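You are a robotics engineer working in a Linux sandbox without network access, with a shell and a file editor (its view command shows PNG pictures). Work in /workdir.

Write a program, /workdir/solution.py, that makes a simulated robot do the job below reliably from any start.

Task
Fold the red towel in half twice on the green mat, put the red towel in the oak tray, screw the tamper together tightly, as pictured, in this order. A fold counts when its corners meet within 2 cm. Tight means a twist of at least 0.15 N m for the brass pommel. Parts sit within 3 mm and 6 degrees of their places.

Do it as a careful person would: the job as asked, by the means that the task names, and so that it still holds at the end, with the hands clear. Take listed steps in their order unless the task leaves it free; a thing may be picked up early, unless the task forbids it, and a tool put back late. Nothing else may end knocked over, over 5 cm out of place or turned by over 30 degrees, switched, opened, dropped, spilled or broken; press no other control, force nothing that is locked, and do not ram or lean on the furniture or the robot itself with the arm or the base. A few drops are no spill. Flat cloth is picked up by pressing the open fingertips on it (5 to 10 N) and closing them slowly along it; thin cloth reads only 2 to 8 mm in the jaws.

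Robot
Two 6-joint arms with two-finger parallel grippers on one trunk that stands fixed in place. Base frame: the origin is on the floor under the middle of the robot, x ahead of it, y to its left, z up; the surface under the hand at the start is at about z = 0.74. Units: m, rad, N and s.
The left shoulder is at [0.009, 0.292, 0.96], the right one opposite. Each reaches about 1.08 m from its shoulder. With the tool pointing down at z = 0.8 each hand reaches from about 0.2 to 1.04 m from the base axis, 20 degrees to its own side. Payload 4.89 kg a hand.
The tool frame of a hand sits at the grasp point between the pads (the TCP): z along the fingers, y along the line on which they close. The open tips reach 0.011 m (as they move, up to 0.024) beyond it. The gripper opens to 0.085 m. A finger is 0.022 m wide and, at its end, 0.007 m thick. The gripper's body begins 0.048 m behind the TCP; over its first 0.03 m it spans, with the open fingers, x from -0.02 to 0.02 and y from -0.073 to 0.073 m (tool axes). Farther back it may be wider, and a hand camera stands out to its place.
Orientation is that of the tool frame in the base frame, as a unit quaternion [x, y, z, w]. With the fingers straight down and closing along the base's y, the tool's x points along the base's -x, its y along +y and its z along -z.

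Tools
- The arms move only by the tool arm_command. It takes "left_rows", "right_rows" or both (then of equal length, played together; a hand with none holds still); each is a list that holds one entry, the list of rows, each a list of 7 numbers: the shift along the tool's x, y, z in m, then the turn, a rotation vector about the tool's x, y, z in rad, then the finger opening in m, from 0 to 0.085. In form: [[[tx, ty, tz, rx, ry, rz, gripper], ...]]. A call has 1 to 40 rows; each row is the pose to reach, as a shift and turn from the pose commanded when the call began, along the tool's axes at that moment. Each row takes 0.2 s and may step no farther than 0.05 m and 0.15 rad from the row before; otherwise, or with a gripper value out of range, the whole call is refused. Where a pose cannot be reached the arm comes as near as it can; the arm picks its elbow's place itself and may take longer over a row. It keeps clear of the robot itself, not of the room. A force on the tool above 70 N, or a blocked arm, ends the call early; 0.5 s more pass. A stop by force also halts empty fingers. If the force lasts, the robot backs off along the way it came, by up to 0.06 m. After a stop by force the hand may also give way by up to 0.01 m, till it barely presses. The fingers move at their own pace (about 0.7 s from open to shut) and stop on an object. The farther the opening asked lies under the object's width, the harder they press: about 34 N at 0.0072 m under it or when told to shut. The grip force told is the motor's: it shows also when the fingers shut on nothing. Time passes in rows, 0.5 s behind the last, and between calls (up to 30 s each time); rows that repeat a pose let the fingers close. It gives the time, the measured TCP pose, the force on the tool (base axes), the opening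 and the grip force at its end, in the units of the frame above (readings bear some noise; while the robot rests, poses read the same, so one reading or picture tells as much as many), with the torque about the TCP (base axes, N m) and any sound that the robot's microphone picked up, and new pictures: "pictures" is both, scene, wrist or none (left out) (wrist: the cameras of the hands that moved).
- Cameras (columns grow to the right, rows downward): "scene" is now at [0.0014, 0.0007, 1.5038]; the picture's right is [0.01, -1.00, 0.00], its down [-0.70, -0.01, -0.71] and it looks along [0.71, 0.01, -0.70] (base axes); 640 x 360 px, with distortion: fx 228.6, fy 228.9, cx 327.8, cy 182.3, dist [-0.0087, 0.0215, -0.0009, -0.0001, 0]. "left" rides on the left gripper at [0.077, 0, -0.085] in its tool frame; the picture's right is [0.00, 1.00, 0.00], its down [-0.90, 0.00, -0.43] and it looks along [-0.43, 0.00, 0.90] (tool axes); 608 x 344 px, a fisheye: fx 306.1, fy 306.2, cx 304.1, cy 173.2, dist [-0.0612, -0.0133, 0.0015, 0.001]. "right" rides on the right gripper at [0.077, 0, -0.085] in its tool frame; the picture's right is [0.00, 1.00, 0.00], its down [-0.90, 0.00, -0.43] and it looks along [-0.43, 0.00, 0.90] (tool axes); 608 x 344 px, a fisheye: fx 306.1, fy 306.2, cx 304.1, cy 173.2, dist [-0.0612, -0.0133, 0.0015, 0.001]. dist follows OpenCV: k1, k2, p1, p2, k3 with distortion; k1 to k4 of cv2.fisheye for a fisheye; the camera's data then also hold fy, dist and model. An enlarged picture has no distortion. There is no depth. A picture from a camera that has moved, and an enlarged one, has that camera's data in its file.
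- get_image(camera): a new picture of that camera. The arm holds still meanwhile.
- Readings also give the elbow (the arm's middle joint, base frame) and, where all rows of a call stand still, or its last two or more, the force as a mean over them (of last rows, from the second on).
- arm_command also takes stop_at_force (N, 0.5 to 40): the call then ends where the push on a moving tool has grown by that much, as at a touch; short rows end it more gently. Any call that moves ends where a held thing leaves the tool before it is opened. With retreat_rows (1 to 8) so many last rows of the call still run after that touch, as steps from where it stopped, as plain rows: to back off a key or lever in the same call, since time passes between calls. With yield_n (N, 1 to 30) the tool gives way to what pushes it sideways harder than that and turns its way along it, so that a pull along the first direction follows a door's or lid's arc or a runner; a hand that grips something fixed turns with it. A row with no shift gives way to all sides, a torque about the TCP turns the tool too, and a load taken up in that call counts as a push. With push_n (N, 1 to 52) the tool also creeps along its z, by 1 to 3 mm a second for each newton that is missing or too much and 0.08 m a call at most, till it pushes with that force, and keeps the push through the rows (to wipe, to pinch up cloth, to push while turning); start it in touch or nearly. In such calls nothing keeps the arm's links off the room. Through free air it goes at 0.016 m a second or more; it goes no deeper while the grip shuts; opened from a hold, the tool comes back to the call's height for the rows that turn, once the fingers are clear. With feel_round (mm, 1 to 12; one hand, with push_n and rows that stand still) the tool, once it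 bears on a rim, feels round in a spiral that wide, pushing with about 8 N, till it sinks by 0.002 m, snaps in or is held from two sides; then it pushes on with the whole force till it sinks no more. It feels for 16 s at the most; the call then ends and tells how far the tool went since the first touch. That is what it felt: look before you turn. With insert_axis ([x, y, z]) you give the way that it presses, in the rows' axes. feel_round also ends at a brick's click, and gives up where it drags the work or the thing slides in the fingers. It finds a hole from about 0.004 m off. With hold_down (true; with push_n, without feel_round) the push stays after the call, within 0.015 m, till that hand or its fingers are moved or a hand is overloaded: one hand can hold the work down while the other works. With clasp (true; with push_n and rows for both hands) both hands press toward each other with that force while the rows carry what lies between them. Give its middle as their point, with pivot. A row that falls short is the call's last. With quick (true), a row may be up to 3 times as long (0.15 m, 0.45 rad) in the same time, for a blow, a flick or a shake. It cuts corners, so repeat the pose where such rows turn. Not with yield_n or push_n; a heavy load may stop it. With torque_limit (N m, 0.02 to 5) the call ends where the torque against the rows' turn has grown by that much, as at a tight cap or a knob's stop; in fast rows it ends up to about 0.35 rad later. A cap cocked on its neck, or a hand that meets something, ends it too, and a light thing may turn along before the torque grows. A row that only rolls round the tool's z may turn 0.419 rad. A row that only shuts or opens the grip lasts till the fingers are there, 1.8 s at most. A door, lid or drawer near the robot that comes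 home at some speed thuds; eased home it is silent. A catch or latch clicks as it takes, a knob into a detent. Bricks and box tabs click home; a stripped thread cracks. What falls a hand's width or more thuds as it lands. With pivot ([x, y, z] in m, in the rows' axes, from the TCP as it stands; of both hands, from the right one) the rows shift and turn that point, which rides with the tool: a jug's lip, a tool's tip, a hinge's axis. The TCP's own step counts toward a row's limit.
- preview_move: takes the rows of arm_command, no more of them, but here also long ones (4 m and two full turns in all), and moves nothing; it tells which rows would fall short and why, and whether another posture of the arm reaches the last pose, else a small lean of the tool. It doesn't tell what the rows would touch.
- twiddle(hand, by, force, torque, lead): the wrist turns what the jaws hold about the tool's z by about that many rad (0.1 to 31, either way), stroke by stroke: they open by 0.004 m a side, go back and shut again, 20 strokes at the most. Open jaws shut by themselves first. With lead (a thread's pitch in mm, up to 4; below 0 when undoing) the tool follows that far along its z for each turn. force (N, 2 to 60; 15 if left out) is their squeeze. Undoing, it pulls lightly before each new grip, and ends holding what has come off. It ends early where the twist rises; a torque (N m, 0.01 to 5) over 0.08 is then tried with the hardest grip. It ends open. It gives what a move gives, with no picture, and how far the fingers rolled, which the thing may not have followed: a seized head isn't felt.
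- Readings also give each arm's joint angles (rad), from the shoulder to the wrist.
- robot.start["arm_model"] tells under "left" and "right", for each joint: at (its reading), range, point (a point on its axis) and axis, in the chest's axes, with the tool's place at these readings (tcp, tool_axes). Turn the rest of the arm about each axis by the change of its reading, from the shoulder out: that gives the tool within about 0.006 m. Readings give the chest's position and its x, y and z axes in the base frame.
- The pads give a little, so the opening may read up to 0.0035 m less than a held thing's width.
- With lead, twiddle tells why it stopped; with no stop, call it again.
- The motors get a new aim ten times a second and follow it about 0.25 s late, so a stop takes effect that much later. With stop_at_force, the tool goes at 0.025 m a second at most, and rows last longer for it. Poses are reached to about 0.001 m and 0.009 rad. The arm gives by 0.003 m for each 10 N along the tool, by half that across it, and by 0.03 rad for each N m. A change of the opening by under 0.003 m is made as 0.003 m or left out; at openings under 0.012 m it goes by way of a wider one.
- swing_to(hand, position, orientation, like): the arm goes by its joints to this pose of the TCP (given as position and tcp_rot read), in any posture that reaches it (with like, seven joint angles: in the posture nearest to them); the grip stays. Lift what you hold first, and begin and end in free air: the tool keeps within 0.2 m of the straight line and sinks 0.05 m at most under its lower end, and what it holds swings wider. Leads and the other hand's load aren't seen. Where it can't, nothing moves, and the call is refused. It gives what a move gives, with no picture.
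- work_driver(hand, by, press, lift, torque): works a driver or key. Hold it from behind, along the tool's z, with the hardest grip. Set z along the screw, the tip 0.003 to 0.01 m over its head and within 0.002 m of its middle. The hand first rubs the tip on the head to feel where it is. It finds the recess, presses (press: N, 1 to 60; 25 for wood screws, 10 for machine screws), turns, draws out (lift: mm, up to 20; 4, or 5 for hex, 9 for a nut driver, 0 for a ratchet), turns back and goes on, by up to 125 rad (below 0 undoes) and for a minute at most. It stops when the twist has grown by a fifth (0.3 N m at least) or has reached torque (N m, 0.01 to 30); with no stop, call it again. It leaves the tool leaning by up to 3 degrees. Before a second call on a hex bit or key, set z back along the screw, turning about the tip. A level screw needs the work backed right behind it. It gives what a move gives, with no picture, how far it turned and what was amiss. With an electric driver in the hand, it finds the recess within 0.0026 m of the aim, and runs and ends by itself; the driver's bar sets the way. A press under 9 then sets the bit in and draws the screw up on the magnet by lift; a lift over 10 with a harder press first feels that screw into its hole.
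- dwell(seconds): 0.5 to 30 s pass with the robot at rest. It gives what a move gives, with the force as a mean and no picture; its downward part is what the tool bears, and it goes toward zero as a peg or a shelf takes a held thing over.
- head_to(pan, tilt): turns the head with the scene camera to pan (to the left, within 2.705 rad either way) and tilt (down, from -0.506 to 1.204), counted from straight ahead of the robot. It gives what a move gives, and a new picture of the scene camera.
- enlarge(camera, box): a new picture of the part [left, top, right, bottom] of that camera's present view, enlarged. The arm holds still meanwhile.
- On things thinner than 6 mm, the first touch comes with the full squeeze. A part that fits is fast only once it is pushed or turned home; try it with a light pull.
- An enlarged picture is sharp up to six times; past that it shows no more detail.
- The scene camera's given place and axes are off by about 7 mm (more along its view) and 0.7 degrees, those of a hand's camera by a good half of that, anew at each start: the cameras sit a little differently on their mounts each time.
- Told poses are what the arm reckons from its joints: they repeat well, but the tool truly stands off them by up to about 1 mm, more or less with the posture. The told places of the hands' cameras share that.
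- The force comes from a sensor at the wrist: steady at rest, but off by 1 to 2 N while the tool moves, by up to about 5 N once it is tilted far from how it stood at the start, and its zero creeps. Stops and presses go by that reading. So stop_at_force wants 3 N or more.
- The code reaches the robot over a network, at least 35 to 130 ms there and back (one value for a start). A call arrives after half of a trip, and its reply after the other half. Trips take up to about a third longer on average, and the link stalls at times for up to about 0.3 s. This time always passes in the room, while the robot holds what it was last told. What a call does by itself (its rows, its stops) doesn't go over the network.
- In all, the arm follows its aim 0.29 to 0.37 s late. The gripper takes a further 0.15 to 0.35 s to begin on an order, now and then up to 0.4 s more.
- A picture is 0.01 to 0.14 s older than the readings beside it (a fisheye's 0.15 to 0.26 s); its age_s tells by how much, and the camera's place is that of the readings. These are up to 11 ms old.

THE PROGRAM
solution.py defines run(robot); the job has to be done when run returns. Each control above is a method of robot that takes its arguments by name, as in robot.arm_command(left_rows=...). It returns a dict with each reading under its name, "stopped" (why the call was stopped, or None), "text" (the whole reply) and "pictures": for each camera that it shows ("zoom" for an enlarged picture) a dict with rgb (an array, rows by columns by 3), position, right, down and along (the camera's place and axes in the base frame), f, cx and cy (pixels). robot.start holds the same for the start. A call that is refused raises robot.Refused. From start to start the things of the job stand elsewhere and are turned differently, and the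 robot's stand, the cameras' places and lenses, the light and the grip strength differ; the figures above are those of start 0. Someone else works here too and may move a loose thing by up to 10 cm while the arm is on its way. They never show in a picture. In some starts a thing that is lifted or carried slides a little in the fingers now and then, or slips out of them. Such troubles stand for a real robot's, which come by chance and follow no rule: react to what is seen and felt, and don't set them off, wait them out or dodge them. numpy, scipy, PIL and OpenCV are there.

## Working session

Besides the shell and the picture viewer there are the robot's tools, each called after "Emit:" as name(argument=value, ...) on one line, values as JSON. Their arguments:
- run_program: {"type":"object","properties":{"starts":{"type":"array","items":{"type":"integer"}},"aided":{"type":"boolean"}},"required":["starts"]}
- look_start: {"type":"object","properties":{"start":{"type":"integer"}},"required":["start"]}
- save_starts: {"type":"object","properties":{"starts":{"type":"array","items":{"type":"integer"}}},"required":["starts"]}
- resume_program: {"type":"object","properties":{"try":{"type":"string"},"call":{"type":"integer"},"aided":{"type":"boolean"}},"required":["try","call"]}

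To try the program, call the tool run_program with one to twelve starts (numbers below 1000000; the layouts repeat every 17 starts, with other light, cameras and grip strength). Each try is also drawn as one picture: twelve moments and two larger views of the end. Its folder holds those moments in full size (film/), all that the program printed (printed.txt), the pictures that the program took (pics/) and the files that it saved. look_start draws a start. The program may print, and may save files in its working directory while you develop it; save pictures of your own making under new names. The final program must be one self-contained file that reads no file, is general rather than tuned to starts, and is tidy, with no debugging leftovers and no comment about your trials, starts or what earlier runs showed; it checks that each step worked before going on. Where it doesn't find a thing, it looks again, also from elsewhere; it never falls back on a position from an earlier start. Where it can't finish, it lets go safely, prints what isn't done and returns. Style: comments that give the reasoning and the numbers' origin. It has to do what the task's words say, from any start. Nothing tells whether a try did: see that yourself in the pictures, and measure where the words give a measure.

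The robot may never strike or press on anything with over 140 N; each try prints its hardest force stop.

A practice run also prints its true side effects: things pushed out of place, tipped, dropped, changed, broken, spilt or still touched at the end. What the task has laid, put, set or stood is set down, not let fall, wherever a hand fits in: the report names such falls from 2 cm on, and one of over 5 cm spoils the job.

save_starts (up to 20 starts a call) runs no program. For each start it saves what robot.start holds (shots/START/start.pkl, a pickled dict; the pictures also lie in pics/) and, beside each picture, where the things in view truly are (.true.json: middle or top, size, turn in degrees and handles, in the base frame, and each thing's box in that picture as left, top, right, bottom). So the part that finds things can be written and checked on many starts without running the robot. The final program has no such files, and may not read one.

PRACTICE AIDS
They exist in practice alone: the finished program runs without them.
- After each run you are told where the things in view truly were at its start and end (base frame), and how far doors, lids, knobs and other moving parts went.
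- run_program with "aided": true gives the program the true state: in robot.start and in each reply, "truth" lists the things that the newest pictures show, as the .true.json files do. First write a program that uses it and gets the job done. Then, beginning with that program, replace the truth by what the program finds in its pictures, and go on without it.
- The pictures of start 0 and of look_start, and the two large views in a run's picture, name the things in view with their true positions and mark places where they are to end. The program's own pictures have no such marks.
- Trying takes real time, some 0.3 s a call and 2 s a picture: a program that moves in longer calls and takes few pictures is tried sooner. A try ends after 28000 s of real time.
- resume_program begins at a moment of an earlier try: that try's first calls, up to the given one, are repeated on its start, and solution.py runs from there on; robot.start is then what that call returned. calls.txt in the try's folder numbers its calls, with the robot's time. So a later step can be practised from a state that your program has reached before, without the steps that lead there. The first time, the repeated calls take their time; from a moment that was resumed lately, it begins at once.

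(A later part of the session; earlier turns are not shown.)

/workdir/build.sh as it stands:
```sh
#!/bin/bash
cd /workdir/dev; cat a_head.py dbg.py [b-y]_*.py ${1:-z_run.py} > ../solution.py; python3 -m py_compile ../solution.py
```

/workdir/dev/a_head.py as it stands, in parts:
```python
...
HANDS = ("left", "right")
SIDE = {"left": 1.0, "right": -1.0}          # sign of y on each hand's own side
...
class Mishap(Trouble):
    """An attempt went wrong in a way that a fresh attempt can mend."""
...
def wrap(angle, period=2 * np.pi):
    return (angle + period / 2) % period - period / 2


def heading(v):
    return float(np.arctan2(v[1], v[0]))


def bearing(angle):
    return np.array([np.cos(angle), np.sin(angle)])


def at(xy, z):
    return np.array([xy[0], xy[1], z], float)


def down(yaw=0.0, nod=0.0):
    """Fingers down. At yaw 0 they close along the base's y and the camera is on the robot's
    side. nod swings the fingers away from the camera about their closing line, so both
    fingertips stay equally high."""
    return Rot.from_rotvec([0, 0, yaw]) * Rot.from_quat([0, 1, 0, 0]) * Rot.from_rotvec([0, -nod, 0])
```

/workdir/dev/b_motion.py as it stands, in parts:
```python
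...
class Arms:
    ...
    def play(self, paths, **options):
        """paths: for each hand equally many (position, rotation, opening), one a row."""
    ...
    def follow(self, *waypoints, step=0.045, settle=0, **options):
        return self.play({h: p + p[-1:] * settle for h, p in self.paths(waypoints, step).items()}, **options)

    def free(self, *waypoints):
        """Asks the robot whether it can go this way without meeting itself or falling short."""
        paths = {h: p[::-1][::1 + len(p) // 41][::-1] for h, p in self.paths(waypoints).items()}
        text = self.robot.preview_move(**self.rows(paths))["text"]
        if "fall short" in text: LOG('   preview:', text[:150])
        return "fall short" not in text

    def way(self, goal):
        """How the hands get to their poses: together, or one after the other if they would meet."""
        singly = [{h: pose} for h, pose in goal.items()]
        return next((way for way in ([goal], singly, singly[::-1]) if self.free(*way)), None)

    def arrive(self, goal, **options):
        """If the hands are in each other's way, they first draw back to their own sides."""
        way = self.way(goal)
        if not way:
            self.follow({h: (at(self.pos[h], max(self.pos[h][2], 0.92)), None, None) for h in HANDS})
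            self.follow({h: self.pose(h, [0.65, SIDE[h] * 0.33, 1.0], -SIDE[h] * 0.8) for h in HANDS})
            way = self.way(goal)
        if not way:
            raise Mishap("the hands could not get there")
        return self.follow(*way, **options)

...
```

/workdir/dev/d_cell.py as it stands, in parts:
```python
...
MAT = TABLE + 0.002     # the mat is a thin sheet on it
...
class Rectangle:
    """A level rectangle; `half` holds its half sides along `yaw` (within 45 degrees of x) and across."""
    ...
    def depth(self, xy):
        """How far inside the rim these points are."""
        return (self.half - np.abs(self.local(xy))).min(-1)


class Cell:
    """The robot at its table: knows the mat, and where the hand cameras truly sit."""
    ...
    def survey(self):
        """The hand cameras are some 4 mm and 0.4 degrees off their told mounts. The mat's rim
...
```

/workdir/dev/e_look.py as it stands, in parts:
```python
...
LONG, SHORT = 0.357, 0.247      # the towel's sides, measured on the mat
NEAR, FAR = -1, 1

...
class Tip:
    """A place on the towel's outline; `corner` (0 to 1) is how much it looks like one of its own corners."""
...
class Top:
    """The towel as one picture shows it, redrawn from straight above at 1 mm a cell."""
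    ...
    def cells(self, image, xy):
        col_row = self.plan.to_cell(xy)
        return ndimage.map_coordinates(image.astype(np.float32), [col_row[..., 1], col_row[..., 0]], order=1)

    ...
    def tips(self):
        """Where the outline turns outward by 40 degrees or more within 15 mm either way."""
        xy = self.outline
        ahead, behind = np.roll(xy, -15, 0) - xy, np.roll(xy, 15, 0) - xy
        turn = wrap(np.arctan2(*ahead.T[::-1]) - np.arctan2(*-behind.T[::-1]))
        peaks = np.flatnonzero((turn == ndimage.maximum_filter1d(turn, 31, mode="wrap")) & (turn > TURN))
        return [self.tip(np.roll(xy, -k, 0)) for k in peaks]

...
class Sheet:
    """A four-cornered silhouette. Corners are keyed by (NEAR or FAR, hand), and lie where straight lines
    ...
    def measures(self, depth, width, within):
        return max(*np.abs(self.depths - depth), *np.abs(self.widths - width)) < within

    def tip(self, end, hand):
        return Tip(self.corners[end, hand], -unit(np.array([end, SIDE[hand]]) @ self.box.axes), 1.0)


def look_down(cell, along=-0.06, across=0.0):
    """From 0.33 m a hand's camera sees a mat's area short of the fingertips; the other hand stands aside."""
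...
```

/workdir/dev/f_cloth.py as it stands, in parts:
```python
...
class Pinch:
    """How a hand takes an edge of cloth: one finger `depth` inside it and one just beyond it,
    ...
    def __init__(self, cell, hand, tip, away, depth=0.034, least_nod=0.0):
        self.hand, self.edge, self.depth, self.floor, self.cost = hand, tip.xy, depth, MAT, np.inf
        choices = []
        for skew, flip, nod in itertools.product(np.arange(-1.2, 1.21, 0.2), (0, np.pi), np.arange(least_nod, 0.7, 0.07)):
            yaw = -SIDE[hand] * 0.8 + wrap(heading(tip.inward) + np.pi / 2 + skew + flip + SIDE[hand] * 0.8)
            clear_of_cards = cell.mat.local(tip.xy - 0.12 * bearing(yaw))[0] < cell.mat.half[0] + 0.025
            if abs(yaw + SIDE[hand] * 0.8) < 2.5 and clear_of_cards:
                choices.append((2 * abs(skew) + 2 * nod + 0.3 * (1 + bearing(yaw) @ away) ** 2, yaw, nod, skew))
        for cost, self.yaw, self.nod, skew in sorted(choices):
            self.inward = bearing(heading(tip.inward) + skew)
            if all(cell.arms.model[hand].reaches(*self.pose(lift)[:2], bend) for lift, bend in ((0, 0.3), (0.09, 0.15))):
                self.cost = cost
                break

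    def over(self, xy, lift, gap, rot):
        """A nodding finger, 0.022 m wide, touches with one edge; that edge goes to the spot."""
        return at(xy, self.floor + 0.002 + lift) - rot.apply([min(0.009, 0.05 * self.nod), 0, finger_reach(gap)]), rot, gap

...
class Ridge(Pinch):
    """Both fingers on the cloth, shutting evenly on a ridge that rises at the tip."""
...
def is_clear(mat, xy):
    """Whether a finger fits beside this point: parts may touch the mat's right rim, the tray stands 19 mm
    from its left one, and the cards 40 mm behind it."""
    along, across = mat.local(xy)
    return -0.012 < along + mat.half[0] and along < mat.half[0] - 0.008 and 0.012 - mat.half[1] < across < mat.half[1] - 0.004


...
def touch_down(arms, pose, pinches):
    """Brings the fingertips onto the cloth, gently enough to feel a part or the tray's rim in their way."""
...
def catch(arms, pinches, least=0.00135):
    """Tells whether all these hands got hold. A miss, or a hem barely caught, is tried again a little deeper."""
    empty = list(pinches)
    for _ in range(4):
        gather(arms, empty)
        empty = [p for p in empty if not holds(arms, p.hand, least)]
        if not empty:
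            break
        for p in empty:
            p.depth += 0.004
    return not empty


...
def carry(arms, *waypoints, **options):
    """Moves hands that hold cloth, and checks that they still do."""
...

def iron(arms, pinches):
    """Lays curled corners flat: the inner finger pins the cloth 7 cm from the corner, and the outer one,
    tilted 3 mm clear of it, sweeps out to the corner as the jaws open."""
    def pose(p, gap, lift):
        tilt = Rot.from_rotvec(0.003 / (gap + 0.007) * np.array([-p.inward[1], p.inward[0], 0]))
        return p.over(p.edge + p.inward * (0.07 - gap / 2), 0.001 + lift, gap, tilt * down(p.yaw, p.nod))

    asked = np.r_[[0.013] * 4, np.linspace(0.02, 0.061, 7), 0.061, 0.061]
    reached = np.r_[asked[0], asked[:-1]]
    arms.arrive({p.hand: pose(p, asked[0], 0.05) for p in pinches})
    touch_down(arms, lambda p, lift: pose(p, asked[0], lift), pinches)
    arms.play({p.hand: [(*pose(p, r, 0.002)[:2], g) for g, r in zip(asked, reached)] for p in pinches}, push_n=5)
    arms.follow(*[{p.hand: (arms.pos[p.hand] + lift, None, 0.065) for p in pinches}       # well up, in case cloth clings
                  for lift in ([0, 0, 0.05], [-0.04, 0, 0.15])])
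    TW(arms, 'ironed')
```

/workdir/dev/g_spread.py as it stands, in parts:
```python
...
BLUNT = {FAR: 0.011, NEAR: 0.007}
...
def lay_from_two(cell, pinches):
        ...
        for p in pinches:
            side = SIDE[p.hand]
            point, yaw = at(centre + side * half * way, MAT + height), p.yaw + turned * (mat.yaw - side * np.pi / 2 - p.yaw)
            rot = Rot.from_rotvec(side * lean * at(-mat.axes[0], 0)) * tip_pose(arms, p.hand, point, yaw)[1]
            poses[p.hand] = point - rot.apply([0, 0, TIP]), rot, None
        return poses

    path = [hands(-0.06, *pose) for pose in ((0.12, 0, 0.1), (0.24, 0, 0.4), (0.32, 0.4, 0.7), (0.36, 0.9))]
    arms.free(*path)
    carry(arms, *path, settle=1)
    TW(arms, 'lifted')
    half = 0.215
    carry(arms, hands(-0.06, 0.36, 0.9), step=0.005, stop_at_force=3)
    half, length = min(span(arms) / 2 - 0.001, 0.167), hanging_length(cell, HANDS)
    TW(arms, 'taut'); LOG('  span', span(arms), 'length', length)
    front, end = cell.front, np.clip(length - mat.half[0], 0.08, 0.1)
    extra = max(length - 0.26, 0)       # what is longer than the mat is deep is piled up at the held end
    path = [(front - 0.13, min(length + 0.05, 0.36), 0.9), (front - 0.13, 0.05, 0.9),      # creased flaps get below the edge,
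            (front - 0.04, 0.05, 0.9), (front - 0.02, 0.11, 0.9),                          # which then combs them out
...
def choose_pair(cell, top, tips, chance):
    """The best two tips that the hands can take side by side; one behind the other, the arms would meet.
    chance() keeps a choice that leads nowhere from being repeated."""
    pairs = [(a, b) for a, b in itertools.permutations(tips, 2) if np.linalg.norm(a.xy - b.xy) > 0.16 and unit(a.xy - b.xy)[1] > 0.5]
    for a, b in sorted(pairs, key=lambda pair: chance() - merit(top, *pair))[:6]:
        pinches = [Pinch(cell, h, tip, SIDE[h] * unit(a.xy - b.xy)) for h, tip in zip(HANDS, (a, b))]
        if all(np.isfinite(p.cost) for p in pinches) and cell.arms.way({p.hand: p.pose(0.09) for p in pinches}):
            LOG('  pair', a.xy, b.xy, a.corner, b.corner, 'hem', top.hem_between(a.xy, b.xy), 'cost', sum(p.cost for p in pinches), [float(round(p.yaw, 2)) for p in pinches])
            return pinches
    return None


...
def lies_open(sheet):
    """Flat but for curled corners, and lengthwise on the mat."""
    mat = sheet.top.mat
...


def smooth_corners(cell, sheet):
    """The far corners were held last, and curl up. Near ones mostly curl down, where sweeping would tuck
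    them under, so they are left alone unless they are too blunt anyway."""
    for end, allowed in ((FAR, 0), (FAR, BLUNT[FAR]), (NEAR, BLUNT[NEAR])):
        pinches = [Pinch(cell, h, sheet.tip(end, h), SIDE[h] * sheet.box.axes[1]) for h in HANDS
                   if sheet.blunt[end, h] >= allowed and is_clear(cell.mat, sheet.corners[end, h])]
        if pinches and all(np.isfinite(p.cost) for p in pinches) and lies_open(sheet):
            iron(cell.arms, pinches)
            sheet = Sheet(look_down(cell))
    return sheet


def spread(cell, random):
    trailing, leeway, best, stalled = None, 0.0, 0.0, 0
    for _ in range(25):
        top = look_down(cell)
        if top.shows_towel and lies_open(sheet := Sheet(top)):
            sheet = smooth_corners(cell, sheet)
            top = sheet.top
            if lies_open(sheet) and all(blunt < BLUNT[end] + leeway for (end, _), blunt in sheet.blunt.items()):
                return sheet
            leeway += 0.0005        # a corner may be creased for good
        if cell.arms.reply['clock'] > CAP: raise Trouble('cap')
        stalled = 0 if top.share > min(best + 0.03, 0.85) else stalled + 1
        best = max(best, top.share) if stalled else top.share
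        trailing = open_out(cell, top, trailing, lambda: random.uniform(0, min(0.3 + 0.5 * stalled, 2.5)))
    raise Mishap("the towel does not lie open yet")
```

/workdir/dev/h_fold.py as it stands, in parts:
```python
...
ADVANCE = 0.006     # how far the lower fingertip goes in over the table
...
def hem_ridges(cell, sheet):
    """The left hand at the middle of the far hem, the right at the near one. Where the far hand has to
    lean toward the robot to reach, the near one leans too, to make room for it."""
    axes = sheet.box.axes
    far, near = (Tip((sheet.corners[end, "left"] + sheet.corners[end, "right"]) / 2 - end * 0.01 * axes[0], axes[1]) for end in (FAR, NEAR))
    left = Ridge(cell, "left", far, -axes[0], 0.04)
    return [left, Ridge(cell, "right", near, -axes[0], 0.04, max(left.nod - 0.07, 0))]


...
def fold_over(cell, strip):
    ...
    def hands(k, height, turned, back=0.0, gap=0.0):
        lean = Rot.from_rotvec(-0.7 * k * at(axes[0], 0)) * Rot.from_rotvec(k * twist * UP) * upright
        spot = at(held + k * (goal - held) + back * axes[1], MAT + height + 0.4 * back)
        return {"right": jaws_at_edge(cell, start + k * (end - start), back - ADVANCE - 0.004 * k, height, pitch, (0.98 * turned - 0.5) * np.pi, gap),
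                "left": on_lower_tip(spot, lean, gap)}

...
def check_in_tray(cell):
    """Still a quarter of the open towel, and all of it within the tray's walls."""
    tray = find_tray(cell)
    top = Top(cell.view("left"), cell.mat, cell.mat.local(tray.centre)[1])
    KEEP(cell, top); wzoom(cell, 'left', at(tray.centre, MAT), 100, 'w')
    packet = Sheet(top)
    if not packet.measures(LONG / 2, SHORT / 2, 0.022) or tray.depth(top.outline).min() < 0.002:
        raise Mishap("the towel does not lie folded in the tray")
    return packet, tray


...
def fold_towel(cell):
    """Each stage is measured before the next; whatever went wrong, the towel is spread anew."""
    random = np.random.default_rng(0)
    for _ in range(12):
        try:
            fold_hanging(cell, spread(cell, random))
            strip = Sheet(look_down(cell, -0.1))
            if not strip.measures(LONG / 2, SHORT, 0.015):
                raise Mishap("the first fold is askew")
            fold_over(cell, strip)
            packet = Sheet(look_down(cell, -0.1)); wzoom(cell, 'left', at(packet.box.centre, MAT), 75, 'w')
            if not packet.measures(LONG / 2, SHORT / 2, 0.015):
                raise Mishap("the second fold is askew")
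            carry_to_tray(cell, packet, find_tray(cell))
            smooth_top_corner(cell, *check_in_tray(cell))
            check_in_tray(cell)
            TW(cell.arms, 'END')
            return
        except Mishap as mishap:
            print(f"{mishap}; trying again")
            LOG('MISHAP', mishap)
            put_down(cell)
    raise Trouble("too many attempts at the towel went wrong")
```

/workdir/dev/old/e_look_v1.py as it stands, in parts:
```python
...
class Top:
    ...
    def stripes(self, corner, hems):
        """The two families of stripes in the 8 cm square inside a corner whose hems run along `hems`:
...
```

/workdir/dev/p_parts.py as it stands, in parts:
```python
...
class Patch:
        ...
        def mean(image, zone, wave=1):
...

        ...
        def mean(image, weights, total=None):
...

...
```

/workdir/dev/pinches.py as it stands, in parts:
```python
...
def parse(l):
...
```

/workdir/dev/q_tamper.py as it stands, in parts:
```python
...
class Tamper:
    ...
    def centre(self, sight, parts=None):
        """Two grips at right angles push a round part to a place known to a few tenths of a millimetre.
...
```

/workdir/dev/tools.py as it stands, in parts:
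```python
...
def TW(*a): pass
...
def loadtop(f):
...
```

```bash
cd /workdir/dev; for f in b_motion e_look f_cloth g_spread h_fold; do cp $f.py old/${f}_066.py; done
python3 - <<'E'
import re
def sub(f,a,b,n=1):
    s=open(f).read(); assert s.count(a)>=1,(f,a); open(f,'w').write(s.replace(a,b) if n==0 else s.replace(a,b,n))
# tips
sub('e_look.py','''        """Where the outline turns outward by 40 degrees or more within 15 mm either way."""
        xy = self.outline
''','''        """Where the outline turns outward by 40 degrees or more within 15 mm either way. On a towel
        that lies nearly open 25 degrees will do, since a curled corner looks round."""
        xy, least = self.outline, 0.7 if self.share < 0.9 else 0.45
''')
sub('e_look.py','(turn > TURN)','(turn > least)')
sub('e_look.py','''    def tip(self, end, hand):
''','''    def top_layer_off(self):
        """How far the top layer's near left corner lies from the silhouette's, by the phase of its stripes."""
        inward = np.array([[1], [-1]]) * self.box.axes
        patch = np.stack(np.meshgrid(*[np.arange(0.02, 0.1, 0.001)] * 2), -1).reshape(-1, 2) @ inward
        cream, normals, offsets = self.top.cells(self.top.cream, self.corners[NEAR, "left"] + patch), [], []
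        for way, first in zip(inward, FIRST_STRIPE):
            fan = bearing(heading(way) + np.arange(-0.3, 0.3, 0.01)).T
            waves = np.exp(2j * np.pi * fan @ patch.T / STRIPES) @ (cream - cream.mean())
            best = np.abs(waves).argmax()
            normals.append(fan[best])
            offsets.append(wrap(np.angle(waves[best]) / (2 * np.pi) * STRIPES - first, STRIPES))
        LOG('  top layer', np.linalg.solve(normals, offsets) * 1000)
        return np.linalg.norm(np.linalg.solve(normals, offsets))

    def tip(self, end, hand):
''')
sub('e_look.py','NEAR, FAR = -1, 1','''STRIPES = 0.04                  # their spacing
FIRST_STRIPE = (0.02, 0.005)    # from a short and from a long hem, give or take 4 mm
NEAR, FAR = -1, 1''')
# motion
sub('b_motion.py','''    def way(self, goal):
        """How the hands get to their poses: together, or one after the other if they would meet."""
        singly = [{h: pose} for h, pose in goal.items()]
        return next((way for way in ([goal], singly, singly[::-1]) if self.free(*way)), None)
''','''    def way(self, goal, *then):
        """How the hands get to their poses: together, or one after the other if they would meet."""
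        singly = [{h: pose} for h, pose in goal.items()]
        return next((way for way in ([goal], singly, singly[::-1]) if self.free(*way, *then)), None)

    def draw_back(self):
        """Each hand goes up and to its own side, as soon as the other leaves it room."""
        for hand in HANDS * 2:
            raised = at(self.pos[hand], max(self.pos[hand][2], 0.92))
            aside = {hand: self.pose(hand, [0.65, SIDE[hand] * 0.33, 1.0], -SIDE[hand] * 0.8)}
            for via in (raised, raised + [0, SIDE[hand] * 0.1, 0], raised + [-0.1, 0, 0.05]):
                if self.free({hand: (via, None, None)}, aside):
                    self.follow({hand: (via, None, None)}, aside)
                    break
''')
sub('b_motion.py','''        """If the hands are in each other's way, they first draw back to their own sides."""
        way = self.way(goal)
        if not way:
            self.follow({h: (at(self.pos[h], max(self.pos[h][2], 0.92)), None, None) for h in HANDS})
            self.follow({h: self.pose(h, [0.65, SIDE[h] * 0.33, 1.0], -SIDE[h] * 0.8) for h in HANDS})
''','''        way = self.way(goal)
        if not way:
            self.draw_back()
''')
# cloth
sub('f_cloth.py','''        self.hand, self.edge, self.depth, self.floor, self.cost = hand, tip.xy, depth, MAT, np.inf
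''','''        self.hand, self.edge, self.depth, self.floor, self.cost = hand, tip.xy, depth, MAT, np.inf
        self.shift = np.zeros(2)        # where to go after a miss
''')
sub('f_cloth.py','''            p.depth += 0.004
''','''            p.depth, p.edge = p.depth + 0.004, p.edge + p.shift
''')
s=open('f_cloth.py').read(); i=s.index('def iron(')
s=s[:i]+'''def iron(arms, pinches, reach=0.07):
    """Lays curled corners flat: the inner finger pins the cloth `reach` from the corner, and the outer one
    sweeps out to it as the jaws open. That one is tilted 6 mm clear, since on a second layer (4 mm) it would
    drag the towel along, and comes down to 2 mm over the last centimetre."""
    def pose(p, gap, lift):
        clear = min(np.interp(reach - gap, [0.009, 0.02], [0.002, 0.006]), 0.17 * (gap + 0.007))
        tilt = Rot.from_rotvec(clear / (gap + 0.007) * np.array([-p.inward[1], p.inward[0], 0]))
        return p.over(p.edge + p.inward * (reach - gap / 2), clear / 2 + lift, gap, tilt * down(p.yaw, p.nod))

    asked = np.r_[[0.013] * 4, np.linspace(0.02, reach - 0.009, 7), [reach - 0.009] * 3]
    reached = np.r_[asked[0], asked[:-1]]
    arms.arrive({p.hand: pose(p, asked[0], 0.05) for p in pinches})
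    touch_down(arms, lambda p, lift: pose(p, asked[0], lift), pinches)
    arms.play({p.hand: [(*pose(p, r, 0.002)[:2], g) for g, r in zip(asked, reached)] for p in pinches}, push_n=5)
    arms.follow(*[{p.hand: (arms.pos[p.hand] + lift, None, reach - 0.005) for p in pinches}       # well up, in case cloth clings
                  for lift in ([0, 0, 0.05], [-0.04, 0, 0.15])])
    TW(arms, 'ironed')
'''
open('f_cloth.py','w').write(s)
# spread
sub('g_spread.py','''    arms.free(*path)
    carry(arms, *path, settle=1)
''','''    if not arms.free(*path):
        raise Mishap("the arms would meet in lifting the towel")
    carry(arms, *path, settle=1)
''')
sub('g_spread.py','''cell.arms.way({p.hand: p.pose(0.09) for p in pinches}):''','''cell.arms.way(*[{p.hand: p.pose(lift) for p in pinches} for lift in (0.09, 0)]):''')
sub('g_spread.py','''def smooth_corners(cell, sheet):
    """The far corners were held last, and curl up. Near ones mostly curl down, where sweeping would tuck
    them under, so they are left alone unless they are too blunt anyway."""
    for end, allowed in ((FAR, 0), (FAR, BLUNT[FAR]), (NEAR, BLUNT[NEAR])):
        pinches = [Pinch(cell, h, sheet.tip(end, h), SIDE[h] * sheet.box.axes[1]) for h in HANDS
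                   if sheet.blunt[end, h] >= allowed and is_clear(cell.mat, sheet.corners[end, h])]
        if pinches and all(np.isfinite(p.cost) for p in pinches) and lies_open(sheet):
            iron(cell.arms, pinches)
            sheet = Sheet(look_down(cell))
    return sheet
''','''def smooth(cell, sheet):
    """The far hem was held last: it may have flopped over toward the robot, about 3 cm wide, and its corners
    curl up. Near corners mostly curl down, which sweeping does not mend, so only too blunt ones are tried."""
    def sweep(tips, reach=0.07):
        pinches = [Pinch(cell, h, tip, SIDE[h] * axes[1]) for h, tip in tips.items() if is_clear(cell.mat, tip.xy)]
        if not pinches or not all(np.isfinite(p.cost) for p in pinches):
            return sheet
        iron(cell.arms, pinches, reach)
        return Sheet(look_down(cell))

    axes = sheet.box.axes
    if sheet.top.share > 0.85 and sheet.measures(SHORT - 0.03, LONG, 0.014):
        LOG('  unflop')
        sheet = sweep({h: Tip(sheet.corners[FAR, h] + np.array([0.022, -0.035 * SIDE[h]]) @ axes, -axes[0]) for h in HANDS}, 0.085)
    for end, allowed in ((FAR, 0), (FAR, BLUNT[FAR]), (NEAR, BLUNT[NEAR])):
        if lies_open(sheet):
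            sheet = sweep({h: sheet.tip(end, h) for h in HANDS if sheet.blunt[end, h] >= allowed})
    return sheet
''')
sub('g_spread.py','''        if top.shows_towel and lies_open(sheet := Sheet(top)):
            sheet = smooth_corners(cell, sheet)
            top = sheet.top
            if lies_open(sheet) and all(blunt < BLUNT[end] + leeway for (end, _), blunt in sheet.blunt.items()):
                return sheet
            leeway += 0.0005        # a corner may be creased for good
''','''        if top.shows_towel:
            sheet = smooth(cell, Sheet(top))
            top = sheet.top
            if lies_open(sheet):
                if all(blunt < BLUNT[end] + leeway for (end, _), blunt in sheet.blunt.items()):
                    return sheet
                leeway += 0.0004        # a corner may be creased for good
''')
# fold
sub('h_fold.py','''    return [left, Ridge(cell, "right", near, -axes[0], 0.04, max(left.nod - 0.07, 0))]
''','''    right = Ridge(cell, "right", near, -axes[0], 0.04, max(left.nod - 0.07, 0))
    left.shift, right.shift = -0.005 * axes[0], 0.005 * axes[0]
    return [left, right]
''')
sub('h_fold.py','back - ADVANCE - 0.004 * k','back - ADVANCE - 0.002 * k')
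sub('h_fold.py','''            if not packet.measures(LONG / 2, SHORT / 2, 0.015):
''','''            if not packet.measures(LONG / 2, SHORT / 2, 0.015) or packet.top_layer_off() > 0.017:
''')
sub('h_fold.py','''    if not packet.measures(LONG / 2, SHORT / 2, 0.022) or tray.depth(top.outline).min() < 0.002:
''','''    if not packet.measures(LONG / 2, SHORT / 2, 0.022) or packet.top_layer_off() > 0.017 or tray.depth(top.outline).min() < 0.002:
''')
E
cat > exp17.txt <<'E'
def run(robot):
    global CAP
    CAP=480
    cell=Cell(robot); TW(cell.arms,'start'); cell.survey()
    try: fold_towel(cell); LOG('DONE')
    except Trouble as t: LOG('TROUBLE',t)
E
cat > ptop.py <<'E'
exec(open('/workdir/dev/tools.py').read())
OUT=[]
def LOG(*a):
    if 'top layer' in a[0]: OUT.append(a[1])
for f in [f for p in sys.argv[1:] for f in sorted(glob.glob(p+'/k*.png'))]:
    d=eval(open(f[:-3]+'txt').read())
    if d['C'] is None: continue
    C=np.array(d['C'])
    if np.ptp(C[:,:2],axis=0).max()>0.06: continue
    top=loadtop(f); tray=C[:,1].mean()-top.mat.centre[1]>0.25
    if tray:
        big=Rectangle(top.mat.centre,top.mat.half,top.mat.yaw); big.depth=lambda xy: np.full(np.shape(xy)[:-1],-1.0)
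        im=cv2.imread(f)[...,::-1]
        class V:
            def sample(s,p): return im
        top=Top(V(),big)
    if not 0.2<top.share<0.31: continue
    s=Sheet(top); off=s.top_layer_off()
    h=max(np.linalg.norm(a[:2]-b[:2]) for a in C for b in C)
    print(f[5:-4].ljust(20),'tray' if tray else 'mat ',OUT[-1].round().astype(int),'%2d'%(off*1000),'| true %2d'%(h*1000))
E
cd ..; python3 dev/ptop.py runs/06[456]_*; cat dev/go.sh
```

```text
064_start0/k014      mat  [ -3 -19] 19 | true 14
064_start0/k019      tray [-5 17] 17 | true 19
064_start11/k017     mat  [ 1 -5]  5 | true 11
064_start11/k022     tray [18 -6] 18 | true 12
064_start11/k026     tray [-16  -8] 17 | true 12
064_start11/k046     mat  [ 3 -2]  3 | true  7
064_start11/k051     tray [ 7 14] 15 | true 11
064_start3/k011      mat  [5 5]  7 | true 11
064_start3/k016      tray [ 7 -1]  7 | true  8
064_start6/k011      mat  [3 2]  3 | true 14
064_start6/k016      tray [12 10] 15 | true 15
064_start7/k049      mat  [ -2 -11] 10 | true  6
064_start7/k054      tray [  3 -12] 11 | true  9
065_start12/k123     mat  [-3 -7]  8 | true 11
065_start12/k128     tray [ 3 -5]  6 | true 19
065_start14/k020     mat  [ 3 -3]  4 | true 35
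065_start14/k025     tray [ 6 -6]  8 | true 34
065_start15/k087     mat  [12 -4] 12 | true 14
065_start15/k092     tray [15  8] 17 | true 16
065_start22/k026     mat  [-2 -5]  5 | true 13
065_start22/k031     tray [ 4 -8]  8 | true 14
065_start24/k021     mat  [ -7 -13] 14 | true 12
065_start24/k026     tray [  5 -11] 12 | true 10
065_start26/k037     mat  [-3 -4]  4 | true 22
065_start26/k042     tray [10 -4] 10 | true 29
065_start27/k136     mat  [  3 -16] 16 | true 17
065_start27/k141     tray [ 6 21] 21 | true 16
066_start120/k011    mat  [-2 -5]  5 | true  5
066_start120/k016    tray [ 3 -9]  9 | true  7
066_start120/k019    tray [ 3 -9]  9 | true  8
066_start121/k021    mat  [-2  0]  1 | true  9
066_start121/k026    tray [ 5 -3]  5 | true 10
066_start121/k029    tray [ 6 -7]  9 | true 10
066_start122/k009    mat  [-1  5]  5 | true 10
066_start122/k014    tray [0 7]  7 | true 10
066_start122/k017    tray [-2  7]  7 | true 10
066_start123/k011    mat  [21 12] 23 | true 24
066_start123/k018    tray [-23 -15] 27 | true 31
066_start123/k022    tray [-15  23] 27 | true 32
066_start124/k032    mat  [ 2 -3]  3 | true 10
066_start124/k037    tray [ 8 11] 13 | true 14
066_start124/k040    tray [8 9] 12 | true  9
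066_start125/k014    mat  [1 7]  7 | true  7
066_start125/k019    tray [ 3 10] 10 | true 11
066_start125/k022    tray [2 9]  9 | true 10
066_start127/k009    mat  [-4  3]  4 | true  7
066_start127/k014    tray [4 9]  9 | true  7
066_start127/k017    tray [4 9]  9 | true  6
066_start131/k015    mat  [  1 -11] 10 | true 10
066_start131/k020    tray [  0 -11] 11 | true  7
066_start131/k023    tray [ -1 -11] 11 | true  7
#!/bin/bash
cd /workdir/dev; cat x_common.txt "$@" > zz.txt; cd ..; ./build.sh zz.txt
```

```bash
cd /workdir; sed -i 's/top_layer_off() > 0.017/top_layer_off() > 0.018/' dev/h_fold.py; dev/go.sh exp17.txt; python3 -m pyflakes solution.py 2>/dev/null | head; python3 -c "import ast;ast.parse(open('solution.py').read())"
```

```text
(no output)
```

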